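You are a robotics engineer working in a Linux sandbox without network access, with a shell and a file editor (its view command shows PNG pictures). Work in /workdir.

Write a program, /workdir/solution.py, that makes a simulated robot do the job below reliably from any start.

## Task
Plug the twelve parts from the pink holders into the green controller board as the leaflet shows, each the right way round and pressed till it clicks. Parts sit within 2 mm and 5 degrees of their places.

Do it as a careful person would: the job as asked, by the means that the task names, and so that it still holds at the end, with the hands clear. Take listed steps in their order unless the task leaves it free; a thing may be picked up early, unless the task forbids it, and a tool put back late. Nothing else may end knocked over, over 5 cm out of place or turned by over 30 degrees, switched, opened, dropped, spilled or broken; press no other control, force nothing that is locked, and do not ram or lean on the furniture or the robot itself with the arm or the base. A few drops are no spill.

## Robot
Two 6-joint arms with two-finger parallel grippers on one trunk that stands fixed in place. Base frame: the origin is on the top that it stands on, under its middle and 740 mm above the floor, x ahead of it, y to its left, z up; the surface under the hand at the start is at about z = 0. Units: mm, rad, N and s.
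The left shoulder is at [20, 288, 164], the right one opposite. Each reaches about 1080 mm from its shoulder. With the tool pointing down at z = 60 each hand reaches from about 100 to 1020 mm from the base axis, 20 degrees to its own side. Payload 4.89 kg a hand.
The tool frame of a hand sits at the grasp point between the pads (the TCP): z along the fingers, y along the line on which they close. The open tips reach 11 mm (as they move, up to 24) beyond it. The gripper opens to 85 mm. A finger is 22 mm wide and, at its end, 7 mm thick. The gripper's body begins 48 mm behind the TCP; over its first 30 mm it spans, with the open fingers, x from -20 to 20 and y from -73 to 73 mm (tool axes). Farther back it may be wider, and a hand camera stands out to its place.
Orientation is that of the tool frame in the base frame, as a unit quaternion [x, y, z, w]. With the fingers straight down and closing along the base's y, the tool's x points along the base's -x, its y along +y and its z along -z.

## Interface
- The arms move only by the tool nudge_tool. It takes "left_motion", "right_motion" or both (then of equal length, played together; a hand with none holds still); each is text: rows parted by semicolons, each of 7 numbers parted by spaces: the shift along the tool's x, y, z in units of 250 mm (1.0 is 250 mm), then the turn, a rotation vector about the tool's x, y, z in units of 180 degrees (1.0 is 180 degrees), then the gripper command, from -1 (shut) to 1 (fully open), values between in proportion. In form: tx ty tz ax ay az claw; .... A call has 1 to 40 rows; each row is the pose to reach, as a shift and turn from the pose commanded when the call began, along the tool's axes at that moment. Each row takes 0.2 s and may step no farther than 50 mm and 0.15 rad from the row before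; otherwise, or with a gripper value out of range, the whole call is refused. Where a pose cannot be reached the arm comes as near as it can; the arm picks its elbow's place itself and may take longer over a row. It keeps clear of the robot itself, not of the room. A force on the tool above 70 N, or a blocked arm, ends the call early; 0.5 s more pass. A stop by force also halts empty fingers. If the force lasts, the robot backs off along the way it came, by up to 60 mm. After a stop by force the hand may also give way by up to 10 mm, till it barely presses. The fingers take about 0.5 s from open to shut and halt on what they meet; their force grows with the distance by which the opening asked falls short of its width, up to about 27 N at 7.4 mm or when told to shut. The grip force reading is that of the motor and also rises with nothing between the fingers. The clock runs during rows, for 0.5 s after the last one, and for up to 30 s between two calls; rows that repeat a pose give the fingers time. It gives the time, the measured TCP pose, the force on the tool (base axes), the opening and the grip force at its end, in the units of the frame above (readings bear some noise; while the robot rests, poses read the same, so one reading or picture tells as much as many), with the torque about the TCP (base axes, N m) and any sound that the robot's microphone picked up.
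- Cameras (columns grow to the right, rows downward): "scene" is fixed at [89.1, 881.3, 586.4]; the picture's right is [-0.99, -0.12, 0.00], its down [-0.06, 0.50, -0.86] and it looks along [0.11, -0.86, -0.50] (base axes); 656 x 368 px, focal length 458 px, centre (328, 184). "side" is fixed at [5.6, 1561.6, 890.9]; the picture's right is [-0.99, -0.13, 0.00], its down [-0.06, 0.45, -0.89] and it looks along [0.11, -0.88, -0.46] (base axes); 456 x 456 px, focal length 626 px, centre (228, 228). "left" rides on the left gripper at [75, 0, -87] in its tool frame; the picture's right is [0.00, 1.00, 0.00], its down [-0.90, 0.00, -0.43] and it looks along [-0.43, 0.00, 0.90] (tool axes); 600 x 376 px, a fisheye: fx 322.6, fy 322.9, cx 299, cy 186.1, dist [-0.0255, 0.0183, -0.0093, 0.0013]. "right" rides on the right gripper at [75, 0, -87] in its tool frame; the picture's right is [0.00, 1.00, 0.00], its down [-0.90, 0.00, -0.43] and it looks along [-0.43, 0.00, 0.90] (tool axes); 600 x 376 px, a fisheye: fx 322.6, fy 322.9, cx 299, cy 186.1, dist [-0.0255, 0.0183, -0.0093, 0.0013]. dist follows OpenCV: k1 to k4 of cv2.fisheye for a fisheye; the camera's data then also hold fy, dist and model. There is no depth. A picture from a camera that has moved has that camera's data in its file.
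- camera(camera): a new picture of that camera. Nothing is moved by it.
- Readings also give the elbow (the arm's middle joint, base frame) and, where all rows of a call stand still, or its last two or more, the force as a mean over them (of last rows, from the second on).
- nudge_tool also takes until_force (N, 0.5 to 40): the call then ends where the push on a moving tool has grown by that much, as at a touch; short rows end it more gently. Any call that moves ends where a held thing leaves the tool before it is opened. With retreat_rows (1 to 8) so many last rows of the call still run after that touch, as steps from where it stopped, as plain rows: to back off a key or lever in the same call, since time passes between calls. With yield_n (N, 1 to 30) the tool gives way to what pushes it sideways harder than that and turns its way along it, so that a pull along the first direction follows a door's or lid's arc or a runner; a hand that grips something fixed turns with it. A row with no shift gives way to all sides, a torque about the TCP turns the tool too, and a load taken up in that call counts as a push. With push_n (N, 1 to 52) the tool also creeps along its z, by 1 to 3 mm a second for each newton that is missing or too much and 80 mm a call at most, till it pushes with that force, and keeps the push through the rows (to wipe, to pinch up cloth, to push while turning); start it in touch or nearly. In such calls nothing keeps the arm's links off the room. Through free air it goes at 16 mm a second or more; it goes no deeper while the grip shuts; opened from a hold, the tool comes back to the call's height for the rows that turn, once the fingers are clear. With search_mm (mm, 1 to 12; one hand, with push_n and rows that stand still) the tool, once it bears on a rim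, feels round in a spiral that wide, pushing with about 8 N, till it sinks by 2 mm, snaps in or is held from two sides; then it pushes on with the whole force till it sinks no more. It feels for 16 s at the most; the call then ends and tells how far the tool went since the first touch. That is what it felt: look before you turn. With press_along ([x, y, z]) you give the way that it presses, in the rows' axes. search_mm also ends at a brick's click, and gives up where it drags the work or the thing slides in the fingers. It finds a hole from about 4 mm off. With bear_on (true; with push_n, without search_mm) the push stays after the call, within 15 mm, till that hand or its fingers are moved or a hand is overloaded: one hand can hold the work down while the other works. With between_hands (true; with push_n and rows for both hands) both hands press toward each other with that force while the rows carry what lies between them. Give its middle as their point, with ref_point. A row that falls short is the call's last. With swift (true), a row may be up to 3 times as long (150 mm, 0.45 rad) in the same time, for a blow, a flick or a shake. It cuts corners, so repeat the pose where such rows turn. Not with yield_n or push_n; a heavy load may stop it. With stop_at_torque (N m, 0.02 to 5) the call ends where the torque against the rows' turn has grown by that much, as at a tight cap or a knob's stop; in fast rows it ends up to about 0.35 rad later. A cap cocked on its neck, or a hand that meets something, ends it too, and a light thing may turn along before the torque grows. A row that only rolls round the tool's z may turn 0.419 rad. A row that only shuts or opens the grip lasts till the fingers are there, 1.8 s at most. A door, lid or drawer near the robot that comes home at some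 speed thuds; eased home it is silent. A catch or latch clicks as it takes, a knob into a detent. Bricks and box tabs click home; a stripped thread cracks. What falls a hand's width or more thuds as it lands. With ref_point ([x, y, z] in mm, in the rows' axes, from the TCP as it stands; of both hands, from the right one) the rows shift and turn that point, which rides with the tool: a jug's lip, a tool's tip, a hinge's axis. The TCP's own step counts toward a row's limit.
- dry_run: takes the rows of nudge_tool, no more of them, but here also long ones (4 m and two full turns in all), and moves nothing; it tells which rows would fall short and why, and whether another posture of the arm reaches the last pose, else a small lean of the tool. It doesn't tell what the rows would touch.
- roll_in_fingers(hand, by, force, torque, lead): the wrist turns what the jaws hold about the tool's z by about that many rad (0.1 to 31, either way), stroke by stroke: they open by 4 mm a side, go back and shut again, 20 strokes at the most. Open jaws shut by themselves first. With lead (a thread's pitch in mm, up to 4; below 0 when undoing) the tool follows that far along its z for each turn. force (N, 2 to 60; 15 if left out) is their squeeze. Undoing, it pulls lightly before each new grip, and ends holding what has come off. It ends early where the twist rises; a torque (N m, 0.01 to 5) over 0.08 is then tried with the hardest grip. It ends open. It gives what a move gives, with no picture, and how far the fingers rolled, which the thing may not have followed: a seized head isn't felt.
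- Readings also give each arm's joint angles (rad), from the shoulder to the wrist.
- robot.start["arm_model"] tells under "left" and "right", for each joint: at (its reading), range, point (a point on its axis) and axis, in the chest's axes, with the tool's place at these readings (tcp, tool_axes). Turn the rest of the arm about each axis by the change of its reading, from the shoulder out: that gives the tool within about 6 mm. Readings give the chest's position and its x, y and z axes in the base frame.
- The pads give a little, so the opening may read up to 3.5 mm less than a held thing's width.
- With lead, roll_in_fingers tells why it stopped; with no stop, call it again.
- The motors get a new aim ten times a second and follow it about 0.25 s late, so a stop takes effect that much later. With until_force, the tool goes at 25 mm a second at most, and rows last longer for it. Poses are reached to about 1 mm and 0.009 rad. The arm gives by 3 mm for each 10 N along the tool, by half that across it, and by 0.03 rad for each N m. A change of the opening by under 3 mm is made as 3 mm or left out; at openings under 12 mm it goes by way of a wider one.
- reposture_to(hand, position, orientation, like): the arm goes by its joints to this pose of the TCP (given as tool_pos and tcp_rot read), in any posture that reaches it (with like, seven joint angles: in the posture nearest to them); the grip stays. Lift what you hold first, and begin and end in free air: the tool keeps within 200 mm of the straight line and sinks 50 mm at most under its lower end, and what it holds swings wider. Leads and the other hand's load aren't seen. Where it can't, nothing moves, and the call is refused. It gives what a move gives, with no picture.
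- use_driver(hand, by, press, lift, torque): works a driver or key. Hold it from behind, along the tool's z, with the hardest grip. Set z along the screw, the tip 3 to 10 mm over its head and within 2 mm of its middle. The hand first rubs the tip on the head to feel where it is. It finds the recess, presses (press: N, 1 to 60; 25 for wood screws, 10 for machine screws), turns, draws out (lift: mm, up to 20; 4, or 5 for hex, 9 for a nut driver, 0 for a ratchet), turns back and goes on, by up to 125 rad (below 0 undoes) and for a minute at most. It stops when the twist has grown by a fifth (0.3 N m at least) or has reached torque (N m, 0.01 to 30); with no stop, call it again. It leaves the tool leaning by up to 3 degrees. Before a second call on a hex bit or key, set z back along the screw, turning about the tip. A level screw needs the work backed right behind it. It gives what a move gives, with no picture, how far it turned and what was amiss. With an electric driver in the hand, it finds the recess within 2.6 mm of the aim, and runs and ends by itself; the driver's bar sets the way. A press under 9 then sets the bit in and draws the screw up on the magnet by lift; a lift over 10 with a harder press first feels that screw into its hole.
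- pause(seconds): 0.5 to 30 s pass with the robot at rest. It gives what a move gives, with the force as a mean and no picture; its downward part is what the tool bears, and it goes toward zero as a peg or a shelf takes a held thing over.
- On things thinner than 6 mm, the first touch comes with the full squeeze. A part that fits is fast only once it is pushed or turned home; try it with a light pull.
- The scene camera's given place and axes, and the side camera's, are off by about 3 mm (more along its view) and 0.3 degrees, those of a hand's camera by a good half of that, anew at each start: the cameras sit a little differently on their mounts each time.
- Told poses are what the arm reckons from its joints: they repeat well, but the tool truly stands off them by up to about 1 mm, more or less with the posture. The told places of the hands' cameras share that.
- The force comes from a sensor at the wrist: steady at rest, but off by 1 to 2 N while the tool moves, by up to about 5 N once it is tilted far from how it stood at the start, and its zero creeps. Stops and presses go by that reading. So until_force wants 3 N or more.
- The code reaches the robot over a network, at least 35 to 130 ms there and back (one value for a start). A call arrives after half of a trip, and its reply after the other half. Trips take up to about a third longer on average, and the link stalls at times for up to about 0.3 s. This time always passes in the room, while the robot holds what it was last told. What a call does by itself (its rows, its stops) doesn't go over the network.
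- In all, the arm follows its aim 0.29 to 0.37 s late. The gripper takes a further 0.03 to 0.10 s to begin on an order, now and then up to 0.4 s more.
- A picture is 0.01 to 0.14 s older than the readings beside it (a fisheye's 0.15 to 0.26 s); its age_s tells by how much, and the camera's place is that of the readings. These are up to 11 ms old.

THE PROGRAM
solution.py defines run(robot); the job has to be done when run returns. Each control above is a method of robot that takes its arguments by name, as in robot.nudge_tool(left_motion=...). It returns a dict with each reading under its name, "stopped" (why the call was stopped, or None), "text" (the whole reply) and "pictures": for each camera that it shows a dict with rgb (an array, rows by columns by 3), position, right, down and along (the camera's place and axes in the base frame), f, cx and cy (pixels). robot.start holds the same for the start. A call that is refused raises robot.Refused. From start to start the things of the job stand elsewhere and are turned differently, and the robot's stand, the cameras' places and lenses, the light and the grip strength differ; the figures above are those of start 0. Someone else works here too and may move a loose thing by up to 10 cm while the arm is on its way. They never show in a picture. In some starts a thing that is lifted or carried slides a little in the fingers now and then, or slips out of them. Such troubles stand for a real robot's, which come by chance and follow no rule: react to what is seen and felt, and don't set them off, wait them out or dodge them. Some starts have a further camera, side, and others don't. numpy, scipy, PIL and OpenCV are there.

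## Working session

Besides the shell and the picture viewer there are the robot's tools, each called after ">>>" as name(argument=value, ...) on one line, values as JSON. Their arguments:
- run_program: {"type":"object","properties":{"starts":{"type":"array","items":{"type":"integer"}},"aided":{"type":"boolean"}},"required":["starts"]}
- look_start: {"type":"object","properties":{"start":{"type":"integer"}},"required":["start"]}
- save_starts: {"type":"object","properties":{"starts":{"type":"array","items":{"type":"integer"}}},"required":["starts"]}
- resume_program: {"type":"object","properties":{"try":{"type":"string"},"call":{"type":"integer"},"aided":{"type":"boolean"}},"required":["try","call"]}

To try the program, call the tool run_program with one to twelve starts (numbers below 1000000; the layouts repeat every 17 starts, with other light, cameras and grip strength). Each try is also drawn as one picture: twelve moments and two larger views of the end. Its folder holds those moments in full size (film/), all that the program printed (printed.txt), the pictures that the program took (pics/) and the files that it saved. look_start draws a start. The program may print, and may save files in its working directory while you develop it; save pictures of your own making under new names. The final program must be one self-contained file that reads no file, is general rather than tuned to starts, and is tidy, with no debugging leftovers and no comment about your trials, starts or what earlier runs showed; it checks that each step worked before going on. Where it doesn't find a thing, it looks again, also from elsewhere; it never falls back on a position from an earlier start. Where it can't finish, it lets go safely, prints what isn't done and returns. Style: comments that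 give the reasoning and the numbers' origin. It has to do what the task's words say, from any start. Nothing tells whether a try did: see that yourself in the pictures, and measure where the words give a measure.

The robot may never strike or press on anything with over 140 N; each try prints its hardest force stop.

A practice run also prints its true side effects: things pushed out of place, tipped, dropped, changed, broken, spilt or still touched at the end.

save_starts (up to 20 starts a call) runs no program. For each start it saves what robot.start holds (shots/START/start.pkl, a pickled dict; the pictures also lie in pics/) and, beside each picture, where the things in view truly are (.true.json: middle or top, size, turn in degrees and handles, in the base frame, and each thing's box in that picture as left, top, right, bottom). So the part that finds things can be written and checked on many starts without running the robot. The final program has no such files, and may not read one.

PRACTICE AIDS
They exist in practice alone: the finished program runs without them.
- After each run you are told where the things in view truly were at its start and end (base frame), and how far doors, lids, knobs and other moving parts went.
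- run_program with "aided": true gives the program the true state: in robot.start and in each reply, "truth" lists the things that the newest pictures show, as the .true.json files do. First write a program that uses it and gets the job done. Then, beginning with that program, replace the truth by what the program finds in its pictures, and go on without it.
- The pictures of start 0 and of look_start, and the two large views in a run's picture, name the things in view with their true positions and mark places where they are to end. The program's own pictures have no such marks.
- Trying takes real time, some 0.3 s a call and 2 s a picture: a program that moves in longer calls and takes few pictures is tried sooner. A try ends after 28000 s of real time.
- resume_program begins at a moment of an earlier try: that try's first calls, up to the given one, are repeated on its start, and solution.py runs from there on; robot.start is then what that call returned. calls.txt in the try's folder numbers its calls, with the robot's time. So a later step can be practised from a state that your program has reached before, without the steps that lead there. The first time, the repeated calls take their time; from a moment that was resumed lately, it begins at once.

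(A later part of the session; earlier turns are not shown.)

View /workdir/v/a.png

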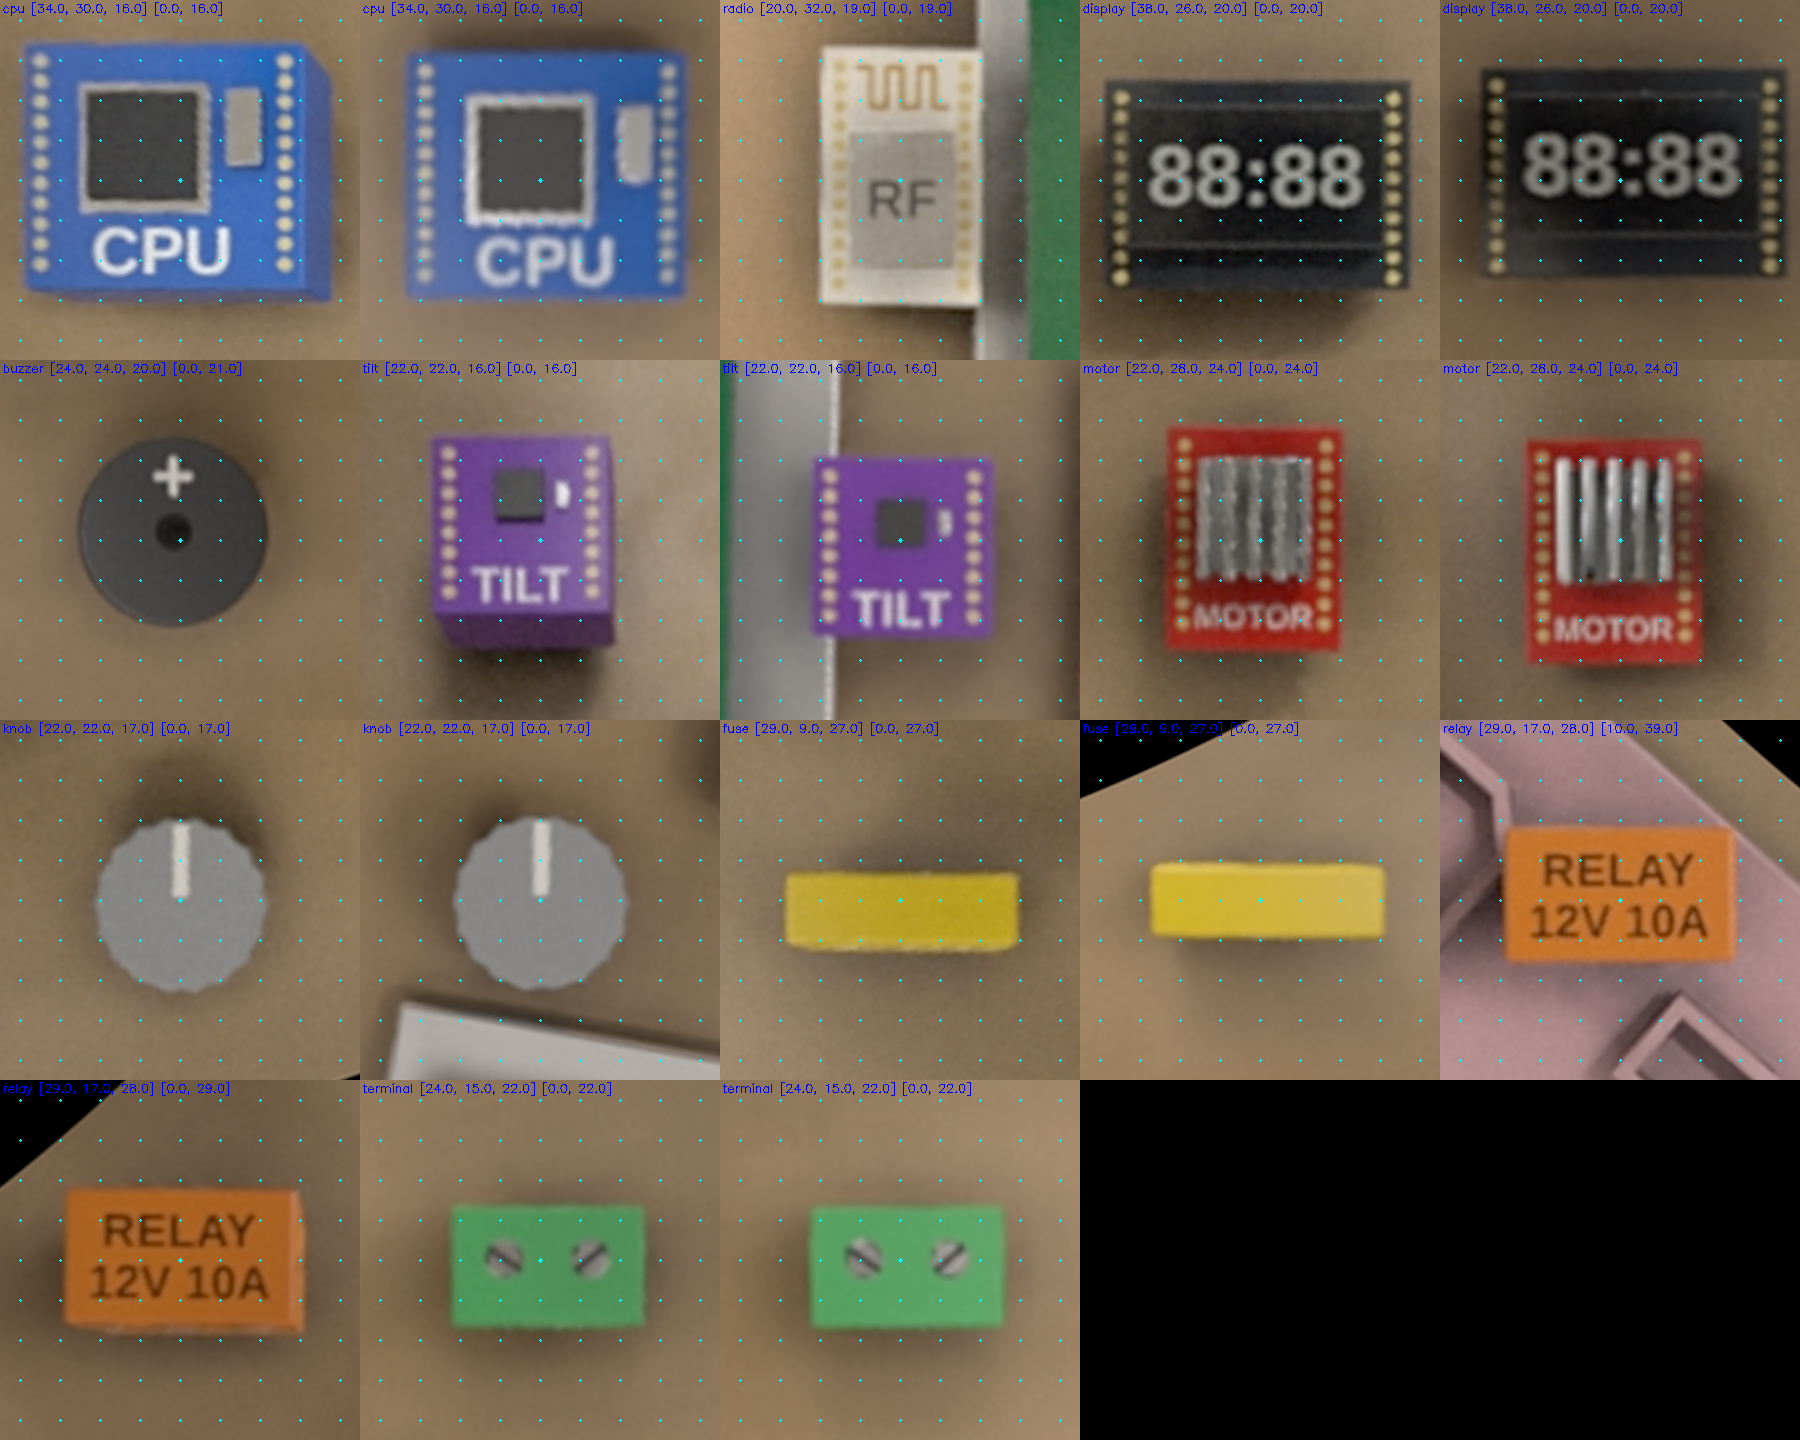

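View /workdir/v/b.png

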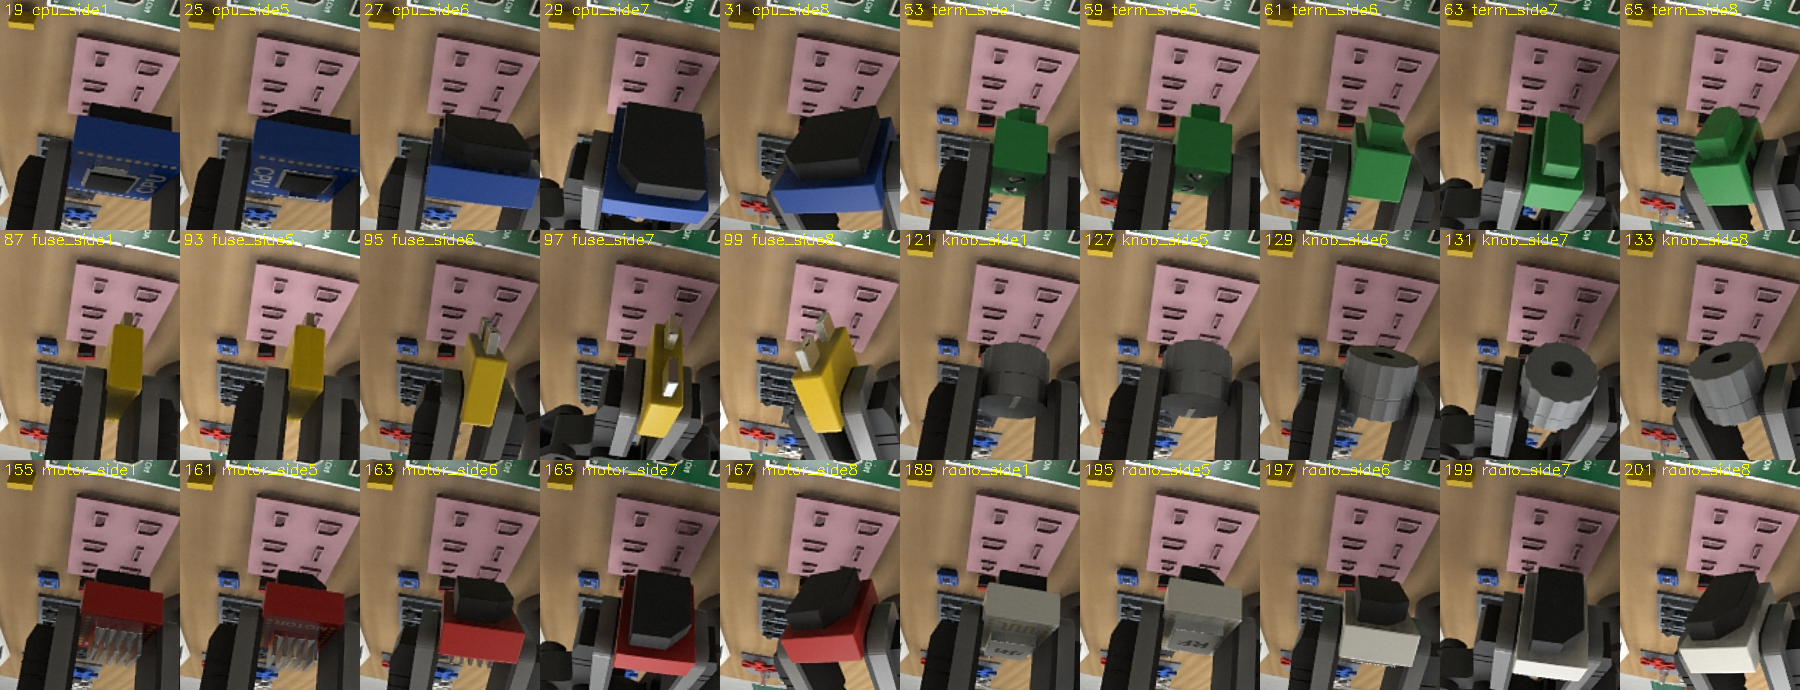

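```bash
cd /workdir; ls; ls src dev; wc -l src/*.py; cat src/a_geometry.py
```

```text
dev
pics
runs
shots
solution.py
src
start0
v
dev:
build.py
fake.py
lib.py
logm.py
mont.py
r_data.py
r_dry.py
r_log.py
r_survey.py
t1.py
t2.py
t3.py
t4.py
t5.py
t6.py
t7.py
t8.py
t_board.py
t_board2.py
t_board3.py
t_kin.py
truth.py
x_base.py
x_cam.py
x_kin.py

src:
a_geometry.py
b_body.py
c_motion.py
d_bench.py
e_board.py
g_looking.py
  143 src/a_geometry.py
  113 src/b_body.py
  271 src/c_motion.py
  118 src/d_bench.py
  169 src/e_board.py
   48 src/g_looking.py
  862 total
"""Plugs twelve parts into the controller board in the leaflet's order.

Lengths are in mm. A pose is a 4 x 4 matrix in the robot's base frame unless its name says otherwise.
"""
import itertools

import cv2
import numpy as np
from scipy import ndimage
from scipy.spatial.transform import Rotation


# ---------------------------------------------------------------- poses and pictures

def pose(rotation=np.eye(3), position=(0, 0, 0)):
    rotation, position = np.asarray(rotation, float), np.asarray(position, float)
    out = np.zeros(np.broadcast_shapes(rotation.shape[:-2], position.shape[:-1]) + (4, 4))
    out[..., :3, :3], out[..., :3, 3], out[..., 3, 3] = rotation, position, 1
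    return out


def turn(axis, angle):
    """Rotation matrices about the axis 'x', 'y' or 'z' (rad)."""
    angle = np.asarray(angle, float)
    i, j, k = {'x': (1, 2, 0), 'y': (2, 0, 1), 'z': (0, 1, 2)}[axis]
    out = np.zeros(angle.shape + (3, 3))
    out[..., i, i] = out[..., j, j] = np.cos(angle)
    out[..., j, i], out[..., i, j], out[..., k, k] = np.sin(angle), -np.sin(angle), 1
    return out


def place(poses, points):
    """The points (n x 3) of a frame in the frame's parent; poses may be a stack."""
    return points @ poses[..., :3, :3].swapaxes(-1, -2) + poses[..., None, :3, 3]


def shifted(poses, by):
    out = np.array(poses)
    out[..., :3, 3] += by
    return out


def nudged(start, step):
    """The pose shifted by step[:3] and turned by step[3:], both in its own axes."""
    return start @ pose(Rotation.from_rotvec(step[3:]).as_matrix(), step[:3])


def offset(start, end):
    """The step with which nudged() leads from start to end."""
    between = inverse(start) @ end
    return np.concatenate([between[..., :3, 3], Rotation.from_matrix(between[..., :3, :3]).as_rotvec()], -1)


def unit(vectors):
    return vectors / (length(vectors)[..., None] + 1e-12)


def length(vectors):
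    return np.linalg.norm(vectors, axis=-1)


def wrap(angle, about=0.0):
    return (angle - about + np.pi) % (2 * np.pi) - np.pi + about


def box(low, high):
    return np.array(list(itertools.product(*zip(low, high))), float)


inverse = np.linalg.inv
rad = np.radians
UP = np.array([0.0, 0.0, 1.0])
DOWN = np.diag([-1.0, 1.0, -1.0])      # fingers straight down, closing along y


def sample(image, pixels):
    """Bilinear values of a float picture at pixels (... x 2)."""
    flat = pixels.reshape(-1, 2).astype(np.float32)
    rows = np.zeros((-(-len(flat) // 1024) * 1024 or 1024, 2), np.float32)      # remap wants a 2-D map
    rows[:len(flat)] = flat
    values = cv2.remap(image, rows.reshape(-1, 1024, 2), None, cv2.INTER_LINEAR, borderMode=cv2.BORDER_REPLICATE)
    return values.reshape((-1,) + image.shape[2:])[:len(flat)].reshape(pixels.shape[:-1] + image.shape[2:])


class View:
    """A picture with its camera; `clear` marks the pixels that the robot itself doesn't cover."""

    def __init__(self, picture, mount=None):
        self.rgb = picture['rgb'].astype(np.float32)
        self.smooth = cv2.GaussianBlur(self.rgb, (0, 0), 0.7)
        axes = np.array([picture['right'], picture['down'], picture['along']], float).T
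        self.told = pose(Rotation.from_matrix(axes).as_matrix(), picture['position'])
        self.mount = np.zeros(6) if mount is None else mount      # shared by all views of one camera
        self.focal = np.array([picture['f'], picture.get('fy', picture['f'])])
        self.centre = np.array([picture['cx'], picture['cy']])
        self.dist = picture.get('dist')
        self.clear = np.ones(self.rgb.shape[:2], np.uint8)

    @property
    def pose(self):
        return nudged(self.told, self.mount)

    @property
    def eye(self):
        return self.pose[:3, 3]

    def lens(self, points):
        """Pixels of points given in the camera's frame."""
        if self.dist is None:
            return self.focal * points[..., :2] / np.maximum(points[..., 2:], 1e-3) + self.centre
        radius = np.hypot(points[..., 0], points[..., 1]) + 1e-9
        angle = np.minimum(np.arctan2(radius, points[..., 2]), 1.5)
        bent = angle * np.polyval(np.r_[self.dist[::-1], 1], angle * angle)
        return self.focal * points[..., :2] * (bent / radius)[..., None] + self.centre

    def project(self, points):
        camera = self.pose
        return self.lens((points - camera[:3, 3]) @ camera[:3, :3])

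    def rays(self, pixels):
        """Unit directions of pixels in the base frame."""
        flat = (pixels - self.centre) / self.focal
        if self.dist is None:
            local = unit(np.concatenate([flat, np.ones_like(flat[..., :1])], -1))
        else:
            bent = angle = length(flat)[..., None]
            for _ in range(3):
                angle = bent / np.polyval(np.r_[self.dist[::-1], 1], angle * angle)
            local = np.concatenate([unit(flat) * np.sin(angle), np.cos(angle)], -1)
        return local @ self.pose[:3, :3].T

    def shows(self, pixels):
        height, width = self.clear.shape
        column, row = np.rint(pixels[..., 0]).astype(int), np.rint(pixels[..., 1]).astype(int)
        inside = (column > 0) & (column < width - 1) & (row > 0) & (row < height - 1)
        return inside & (self.clear[row.clip(0, height - 1), column.clip(0, width - 1)] > 0)

    def cover(self, points, margin=0):
        """Marks the convex hull of the points as hidden."""
        hull = cv2.convexHull(np.rint(self.project(points)).astype(np.int32))
        cv2.fillConvexPoly(self.clear, hull, 0)
        if margin:
            cv2.polylines(self.clear, [hull], True, 0, 2 * margin)
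```

```bash
cd /workdir; cat src/b_body.py src/c_motion.py
```

```text
# ---------------------------------------------------------------- the robot's body

SIDES = {'left': 1, 'right': -1}
# From arm_model: where the arms stand, their link lengths, and the offsets of the wrist.
SHOULDER = np.array([60.0, 420.0, 164.0])
UPPER_ARM, FOREARM, WRIST_ASIDE, WRIST_AHEAD, WRIST_TO_TCP = 425.0, 392.0, 134.0, 100.0, 242.0
# The joints' ranges, narrowed to keep the wrist off the column, and to keep off the straight elbow and the
# straight wrist, where rows of tool poses no longer determine the joints.
JOINT_RANGE = np.array([[-2.9, 2.9], [-1.6, 1.9], [0.3, 2.75], [-1.1, 4.7], [0.4, 2.74], [-3.0, 3.0]])
CAMERA = pose(turn('y', rad(-25.5)) @ turn('z', rad(90)), (75, 0, -87))      # in the tool frame


def arm_frames(side, joints):
    """The tool's poses, and the arm's shoulder, elbow, forearm end and sideways direction."""
    q = np.moveaxis(np.asarray(joints, float), -1, 0)
    heading = turn('z', -side * q[0])
    ahead, inward = heading[..., 0], -side * heading[..., 1]

    def link(reach, angle):
        return reach * (ahead * np.sin(angle)[..., None] + UP * np.cos(angle)[..., None])

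    pitch = q[1] + q[2] - q[3]
    shoulder = SHOULDER * (1, side, 1) + 0 * ahead
    elbow = shoulder + link(UPPER_ARM, q[1])
    end = elbow + link(FOREARM, q[1] + q[2])
    wrist = end + WRIST_ASIDE * inward + link(WRIST_AHEAD, pitch + np.pi / 2)
    axes = heading @ turn('y', pitch) @ turn('x', side * (q[4] - np.pi / 2)) @ turn('z', side * q[5]) @ DOWN
    return pose(axes, wrist + WRIST_TO_TCP * axes[..., 2]), shoulder, elbow, end, inward


def tool_at(side, joints):
    return arm_frames(side, joints)[0]


def joints_for(side, tools):
    """Joint angles for tool poses in the posture that the arms start in; NaN where out of reach."""
    wrist = tools[..., :3, 3] - WRIST_TO_TCP * tools[..., :3, 2] - SHOULDER * (1, side, 1)
    radius = np.hypot(wrist[..., 0], wrist[..., 1])
    with np.errstate(invalid='ignore', divide='ignore'):
        heading = np.arctan2(wrist[..., 1], wrist[..., 0]) + side * np.arcsin(WRIST_ASIDE / radius)
        m = turn('z', -heading) @ tools[..., :3, :3] @ DOWN
        pitch = np.arctan2(m[..., 0, 2], m[..., 2, 2])
        x = np.sqrt(radius ** 2 - WRIST_ASIDE ** 2) - WRIST_AHEAD * np.cos(pitch)
        z = wrist[..., 2] + WRIST_AHEAD * np.sin(pitch)
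        elbow = np.arccos((x * x + z * z - UPPER_ARM ** 2 - FOREARM ** 2) / (2 * UPPER_ARM * FOREARM))
        lift = np.arctan2(x, z) - np.arctan2(FOREARM * np.sin(elbow), UPPER_ARM + FOREARM * np.cos(elbow))
        return np.stack([wrap(-side * heading), lift, elbow, wrap(lift + elbow - pitch, 1.8),
                         np.pi / 2 - side * np.arcsin(m[..., 1, 2].clip(-1, 1)),
                         side * np.arctan2(m[..., 1, 0], m[..., 1, 1])], -1)


# Balls that cover the hand (tool frame: x, y, z, radius): body, finger links, camera, and the box opposite it.
HAND_BALLS = np.array([[0, 0, -150, 44], [0, 0, -118, 44], [0, 0, -82, 42], [0, 48, -72, 27], [0, -48, -72, 27],
                       [0, 28, -35, 26], [0, -28, -35, 26], [0, 0, 2, 22],
                       [80, 0, -98, 22], [52, 0, -112, 16], [-38, 0, -99, 30]], float)
# Balls per link and their radius: column, shoulder, upper arm, elbow, forearm, three wrist links.
LINK_BALLS = ((5, 68), (4, 62), (9, 53), (4, 58), (10, 41), (5, 42), (4, 42), (3, 42))
BALL_RADII = np.concatenate([np.full(count, radius) for count, radius in LINK_BALLS] + [HAND_BALLS[:, 3]])
BALL_LINKS = np.concatenate([np.full(count, i) for i, (count, _) in enumerate(LINK_BALLS)] + [[8] * len(HAND_BALLS)])
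# Between its own parts the robot keeps more room than their shapes need; dry_run shows by how much.
KEEP_RADII = BALL_RADII + np.r_[24, 28, 18, 18, 16, 22, 22, 30, 10, 38, 24, 12, 10, 10, 6, 6, 10, 20, 20, 24, 34, 60,
                                4, 4, 4, 4, 4, 5, 7, 10, 15, 23, [3] * 12, 0, 3, 4, 7, 7, 16, 16, -10, 0, 2, -3]
# Links that can meet within one arm: wrist and hand against column to upper arm, and hand against forearm.
OWN_PAIRS = np.nonzero((BALL_LINKS[:, None] >= 6) & (BALL_LINKS <= 2) | (BALL_LINKS[:, None] == 8) & (BALL_LINKS == 4))
# The pole between the arms: foot, bracket and the shaft that leans back.
POLE_BALLS = np.array([[-10, 0, 20, 56], [-10, 0, 60, 52]] + [[x, 0, 100, 36] for x in (-80, -40, 0, 25, 45)]
                      + [[-10 - 0.24 * z, 0, 100 + z, 28] for z in range(0, 900, 30)], float)


def arm_balls(side, joints):
    tool, shoulder, elbow, end, inward = arm_frames(side, joints)
    along = tool[..., :3, 2]
    wrist = tool[..., :3, 3] - WRIST_TO_TCP * along
    links = ((shoulder - 155 * UP, shoulder + 20 * UP), (shoulder + 45 * inward, shoulder + 158 * inward),
             (0.9 * shoulder + 0.1 * elbow + 138 * inward, 0.1 * shoulder + 0.9 * elbow + 138 * inward),
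             (elbow + 27 * inward, elbow + 150 * inward), (0.9 * elbow + 0.1 * end + 7 * inward, end + 7 * inward),
             (end - 13 * inward, end + 127 * inward), (1.1 * (end + WRIST_ASIDE * inward) - 0.1 * wrist, wrist),
             (wrist - 20 * along, wrist + 60 * along))
    balls = [np.linspace(a, b, count, axis=-2) for (a, b), (count, _) in zip(links, LINK_BALLS)]
    return np.concatenate(balls + [place(tool, HAND_BALLS[:, :3])], -2)


def tip_reach(gap):
    """How far the fingertips stand beyond the TCP: they swing on links 57 mm long (11 mm open, 24.5 shut)."""
    return np.sqrt(57.1 ** 2 - (gap / 2 - 4.9) ** 2) - 32.4


def finger_blocks(gap):
    """Corners of convex blocks that cover the fingers and their links, in the tool frame."""
    tip, half = tip_reach(gap), gap / 2
    outlines = ((11, [(half, tip), (half + 7.5, tip), (half + 14, tip - 34), (half, tip - 38)]),
                (14, [(half + 1, tip - 38), (half + 14, tip - 33), (half + 32, tip - 47), (half + 32, tip - 58),
                      (half + 1, tip - 52)]),
                (20, [(half + 1, tip - 42), (half + 32, tip - 52), (70, -70), (70, -95), (5, -80)]))
    return [np.array([(x, sign * y, z) for x in (-width, width) for y, z in outline], float)
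            for sign in (-1, 1) for width, outline in outlines] + [box((-38, -38, -100), (38, 38, -88))]


def hand_points(gap):
    """Points on the hand's surface, 4 mm apart on the fingertips and coarser further back."""
    tip, half = tip_reach(gap), gap / 2
    points = [(x, sign * (half + out), tip - back) for sign in (-1, 1) for x in np.linspace(-11, 11, 7)
              for out, back in ((0, 0), (3.7, 0), (7.5, 0))]
    points += [(x, sign * (half + out), tip - back) for sign in (-1, 1) for x in (-11, 0, 11)
               for back in (4, 9, 15, 22, 29, 36) for out in (0, 7.5 + 0.19 * back)]
    points += [(x, sign * (half + out), tip - back) for sign in (-1, 1) for x in (-17, 0, 17)
               for out, back in ((2, 45), (22, 41), (32, 48), (16, 58), (32, 60))]
    points += [(x, y, z) for x in (-20, 20) for y in np.linspace(-70, 70, 9) for z in (-55, -75, -92)]
    points += [(38 * np.cos(a), 38 * np.sin(a), z) for a in np.arange(12) * np.pi / 6 for z in (-72, -100, -130)]
    points += [(x, y, z) for y in (-15, 0, 15) for x, z in ((62, -92), (87, -80), (98, -103), (-54, -79), (-54, -120))]
    return np.array(points, float)


# ---------------------------------------------------------------- keeping clear, and moving

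class Trouble(Exception):
    """A step didn't work out; the caller looks again and tries anew."""


class Grid:
    """Square cells over the part of the bench that the arms can reach; rows run along x."""
    LOW, HIGH = np.array([-150.0, -1200.0]), np.array([950.0, 1000.0])

    def __init__(self, cell):
        self.cell = cell
        self.shape = tuple(((self.HIGH - self.LOW) / cell).astype(int))

    def index(self, points):
        cells = np.rint((points[..., :2] - self.LOW) / self.cell).astype(int)
        return cells[..., 0].clip(0, self.shape[0] - 1), cells[..., 1].clip(0, self.shape[1] - 1)

    def points(self, height=0.0):
        x, y = np.indices(self.shape) * self.cell + self.LOW[:, None, None]
        return np.stack([x, y, np.full(self.shape, height)], -1)

    def fill(self, image, points, value):
        """Paints the convex hull of the points."""
        corners = np.rint((points[:, 1::-1] - self.LOW[::-1]) / self.cell * 16).astype(np.int32)
        cv2.fillConvexPoly(image, cv2.convexHull(corners), float(value), shift=4)
        return image


def disc(radius):
    return cv2.getStructuringElement(cv2.MORPH_ELLIPSE, (2 * int(radius) + 1,) * 2)


FINE, COARSE = Grid(1.0), Grid(10.0)
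LEAFLET_HEIGHT = 275.0


class Room:
    """What the arms must keep off: two walls, tall things on the bench, and low things under the fingers."""

    def __init__(self, back_wall, right_wall, tall):
        self.back_wall, self.right_wall = back_wall, right_wall
        levels = np.arange(50) * COARSE.cell
        self.distance = ndimage.distance_transform_edt(levels >= tall[..., None]) * COARSE.cell - COARSE.cell / 2
        self.near = self.far = np.full(FINE.shape, 60.0, np.float32)

    def set_heights(self, heights):
        """`near` is for the fingers at work, `far` for their way through the air."""
        self.near = cv2.dilate(heights, disc(1))
        self.far = cv2.dilate(heights, np.ones((25, 25), np.uint8)) + 12

    def clearance(self, balls):
        cells = (balls - np.r_[Grid.LOW, 0]) / COARSE.cell
        things = ndimage.map_coordinates(self.distance, np.moveaxis(cells, -1, 0), order=1, mode='nearest')
        walls = np.minimum(self.back_wall - balls[..., 0], balls[..., 1] - self.right_wall)
        arm = np.minimum(np.minimum(things, walls) - 15, np.where(BALL_LINKS < 8, balls[..., 2] - 50, np.inf))
        # The column can't move, and the fingers are checked by their own points.
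        return (arm - BALL_RADII + np.where(BALL_LINKS == 8, 10, 0))[..., BALL_LINKS > 0].min(-1)


def ball_gap(balls, radii, others, other_radii):
    squares = (balls ** 2).sum(-1)[..., None] + (others ** 2).sum(-1) - 2 * balls @ others.T
    return (np.sqrt(squares.clip(0)) - radii[:, None] - other_radii).min((-1, -2))


ROW_SHIFT, ROW_TURN = 42.0, 0.135      # a little under the 50 mm and 0.15 rad that a row may take


class Arm:
    def __init__(self, cell, name):
        self.cell, self.name, self.side = cell, name, SIDES[name]
        self.opening = 85.0                # as commanded
        self.load = np.zeros((0, 3))       # points of what it holds, in the tool frame
        self.mount = np.zeros(6)           # how far its camera sits off the told pose

    def reading(self, key):
        return np.array(self.cell.readings[f'{self.name}_{key}'], float)

    @property
    def other(self):
        return next(arm for arm in self.cell.arms if arm is not self)

    @property
    def tool(self):
        return pose(Rotation.from_quat(self.reading('tcp_rot')).as_matrix(), self.reading('tool_pos'))

    @property
    def joints(self):
        return np.delete(self.reading('joint angles'), 2)      # the third reading is a joint that this arm lacks

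    @property
    def gap(self):
        return float(self.reading('finger_gap'))

    def own_clearance(self, joints):
        """Room to spare (below 0: none) towards the joints' ends, the room, the pole and the arm itself."""
        valid = np.isfinite(joints).all(-1) & (joints > JOINT_RANGE[:, 0]).all(-1) & (joints < JOINT_RANGE[:, 1]).all(-1)
        out = np.full(valid.shape, -1000.0)
        if valid.any():
            balls = arm_balls(self.side, joints[valid])
            a, b = OWN_PAIRS
            own = (length(balls[:, a] - balls[:, b]) - KEEP_RADII[a] - KEEP_RADII[b]).min(-1)
            pole = ball_gap(balls, KEEP_RADII, POLE_BALLS[:, :3], POLE_BALLS[:, 3] + 6)
            # With the wrist over the column the first joint would have to jump.
            wrist = length(balls[:, BALL_LINKS == 6][:, -1, :2] - SHOULDER[:2] * (1, self.side)) - WRIST_ASIDE - 25
            out[valid] = np.min([own, pole, wrist, self.cell.room.clearance(balls)], 0)
        return out

    def clearance_to_other(self, joints, other_joints=None):
        others = arm_balls(-self.side, self.other.joints if other_joints is None else other_joints)
        return ball_gap(arm_balls(self.side, joints), KEEP_RADII, others, KEEP_RADII)

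    def air_clearance(self, joints):
        """Room to spare for a way through the air, with the fingers and their load well over the bench."""
        points = place(tool_at(self.side, joints), np.r_[hand_points(self.gap), self.load])
        over = (points[..., 2] - self.cell.room.far[FINE.index(points)]).min(-1)
        return np.min([over, self.own_clearance(joints), self.clearance_to_other(joints)], 0)

    def route(self, goal):
        """Joint waypoints to the goal: straight if that is free, else by way of one or two drawn at random."""
        start = self.joints
        ends = np.minimum(self.air_clearance(np.array([start, goal])), 0) - 1

        def between(a, b):
            return np.linspace(a, b, int(np.abs(b - a).max() / 0.035) + 2)

        def free(a, b):
            # Near an end that is itself tight, the way may be as tight as that end.
            way = between(a, b)
            floor = np.minimum(ends[0] + 40 * length(way - start), ends[1] + 40 * length(way - goal)).clip(max=0)
            return all((self.air_clearance(way[part]) >= floor[part]).all()
                       for part in (slice(2, None, 5), slice(None)) if len(way[part]))

        if free(start, goal):
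            return [goal]
        raised = [[q for q in joints_for(self.side, shifted(np.array([tool_at(self.side, end)] * 4),
                                                            np.outer((30, 70, 140, 240), UP)))
                   if np.isfinite(q).all()] for end in (start, goal)]
        for a, b in zip(*raised):
            if free(start, a) and free(a, b) and free(b, goal):
                return [a, b, goal]
        random = self.cell.random
        from_start, from_goal = [[start]], [[goal]]
        for spread in (0.15, 0.3, 0.45, 0.6, 0.8):
            vias = np.linspace(start, goal, 150) + random.normal(0, spread, (150, 6)) * (1, 0.7, 0.7, 1, 0.5, 0.7)
            vias = vias[self.air_clearance(vias) > 5]
            vias = vias[np.argsort(length(vias - start) + length(vias - goal))][:40]
            for via in raised[0] + raised[1] + list(vias):
                joined = []
                for tree in (from_start, from_goal):
                    nearest = sorted(tree, key=lambda way: length(way[-1] - via) + 0.3 * len(way))[:3]
                    way = next((way + [via] for way in nearest if free(way[-1], via)), None)
                    if way:
                        tree.append(way)
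                        joined.append(way)
                if len(joined) == 2:
                    return joined[0][1:] + joined[1][-2::-1]
            raised = [[], []]
        raise Trouble(f'no free way for the {self.name} arm')

    def play(self, tools, **options):
        """One call that runs through the tool poses."""
        steps = offset(self.tool, np.array(tools)) / (250, 250, 250, np.pi, np.pi, np.pi)
        claw = np.clip(self.opening / 42.5 - 1, -1, 1)
        rows = '; '.join(' '.join(f'{value:.6f}' for value in (*step, claw)) for step in steps)
        return self.cell.act(self.cell.robot.nudge_tool, **{self.name + '_motion': rows}, **options)

    def check_arrival(self, goal, reply):
        miss = offset(goal, self.tool)
        if reply['stopped'] or length(miss[:3]) > 4 or length(miss[3:]) > 0.04:
            raise Trouble(f"the {self.name} hand stopped {length(miss[:3]):.0f} mm short ({reply['stopped']})")

    def go_joints(self, goal):
        """Moves through the air, evenly in the joints, and comes to rest."""
        corners = [self.joints] + self.route(goal)
        dense = np.concatenate([np.linspace(a, b, 200) for a, b in zip(corners, corners[1:])])
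        tools = tool_at(self.side, dense)
        steps = offset(tools[:-1], tools[1:])
        effort = np.max([length(steps[:, :3]) / ROW_SHIFT, length(steps[:, 3:]) / ROW_TURN,
                         np.abs(np.diff(dense, axis=0)).max(1) / 0.2], 0)
        spent = np.r_[0, np.cumsum(effort)]
        # Each corner is a row of its own, and is held for one more so that the lagging arm doesn't cut it.
        marks = spent[::200].tolist() + [spent[-1]]
        stops = np.concatenate([np.r_[np.linspace(a, b, int(b - a) + 2)[1:], b] for a, b in zip(marks, marks[1:])])
        rows = tool_at(self.side, np.stack([np.interp(stops, spent, angles) for angles in dense.T], -1))
        for chunk in np.array_split(rows, -(-len(rows) // 20)):      # short calls turn by less than half a turn
            self.check_arrival(chunk[-1], self.play(chunk))

    def go(self, tool):
        goal = joints_for(self.side, tool)
        if not np.isfinite(goal).all():
            raise Trouble(f'out of reach for the {self.name} arm')
        self.go_joints(goal)

    def slide(self, goal, step=20.0, **options):
        """Moves the tool along a straight line."""
        way = offset(self.tool, goal)
        count = int(max(length(way[:3]) / step, length(way[3:]) / 0.08)) + 1
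        return self.play([nudged(self.tool, way * min(i / count, 1)) for i in range(1, count + 2)], **options)

    def set_opening(self, opening):
        self.opening = opening
        self.play([self.tool] * 3)

    def look(self):
        view = View(self.cell.robot.camera(camera=self.name)['pictures'][self.name], self.mount)
        self.cell.mask_robot(view)
        for block in finger_blocks(self.gap):
            view.cover(place(self.tool, block), 5)
        return view


# Out of the way: leaning back with the hand high over the shoulder, or upright and turned so that the
# shoulder's housing leaves the bench beside the column free.
PARKS = np.array([[heading, lift, elbow, lift + elbow, np.pi / 2, 0] for heading, lift, elbow in
                  ((0, -0.45, 1.1), (0.7, -0.1, 0.6), (1.5, 0, 0.5), (-0.7, -0.3, 0.9), (-1.5, 0, 0.5))])


class Cell:
    """The robot with its two arms in its room."""

    def __init__(self, robot):
        self.robot, self.readings = robot, robot.start
        self.random = np.random.default_rng(0)
        self.arms = [Arm(self, name) for name in SIDES]
        # Until the bench has been seen, the walls count as just beyond the arms, and all of the bench beyond
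        # the sweep of the shoulders as leaflet.
        balls = np.concatenate([arm_balls(arm.side, arm.joints) for arm in self.arms])
        radii = np.tile(BALL_RADII, 2)
        self.room = Room((balls[:, 0] + radii).max() + 20, (balls[:, 1] - radii).min() - 30,
                         np.where(COARSE.points()[..., 0] > 320, LEAFLET_HEIGHT, 0))

    def act(self, control, **arguments):
        try:
            self.readings = control(**arguments)
        except self.robot.Refused as refusal:
            raise Trouble(f'refused: {refusal}') from None
        return self.readings

    def mask_robot(self, view):
        balls = [np.c_[arm_balls(arm.side, arm.joints), BALL_RADII + 6] for arm in self.arms]
        balls = np.concatenate([part[(BALL_LINKS < 8) | (length(part[-3, :3] - view.eye) > 40)] for part in balls])
        around = unit(np.array(list(itertools.product((-1, -0.4, 0.4, 1), repeat=3))))
        camera = view.pose
        for *centre, radius in np.r_[balls, POLE_BALLS]:
            if unit(centre - camera[:3, 3]) @ camera[:3, 2] > 0.2 and length(centre - camera[:3, 3]) > 1.5 * radius:
                view.cover(centre + radius * around)

    def parks_for(self, arm, joints):
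        """For each pose of the arm (first axis) and each park of the other: whether the two keep clear."""
        return np.stack([(arm.clearance_to_other(joints, park) > 0) & (arm.other.own_clearance(park[None])[0] > 0)
                         for park in PARKS], -1)

    def make_way(self, arm, joints):
        """Parks the other arm so that this one can take all these joint angles."""
        fits = self.parks_for(arm, joints).all(0)
        other = arm.other
        if any(np.abs(other.joints - park).max() < 0.1 for park in PARKS[fits]):
            return
        if not fits.any():
            raise Trouble('the arms would meet')
        park = PARKS[fits.argmax()]
        try:
            if other.clearance_to_other(park[None])[0] < 0:
                raise Trouble('the park is taken')
            other.go_joints(park)
        except Trouble:
            arm.go_joints(PARKS[0])
            other.go_joints(park)
```

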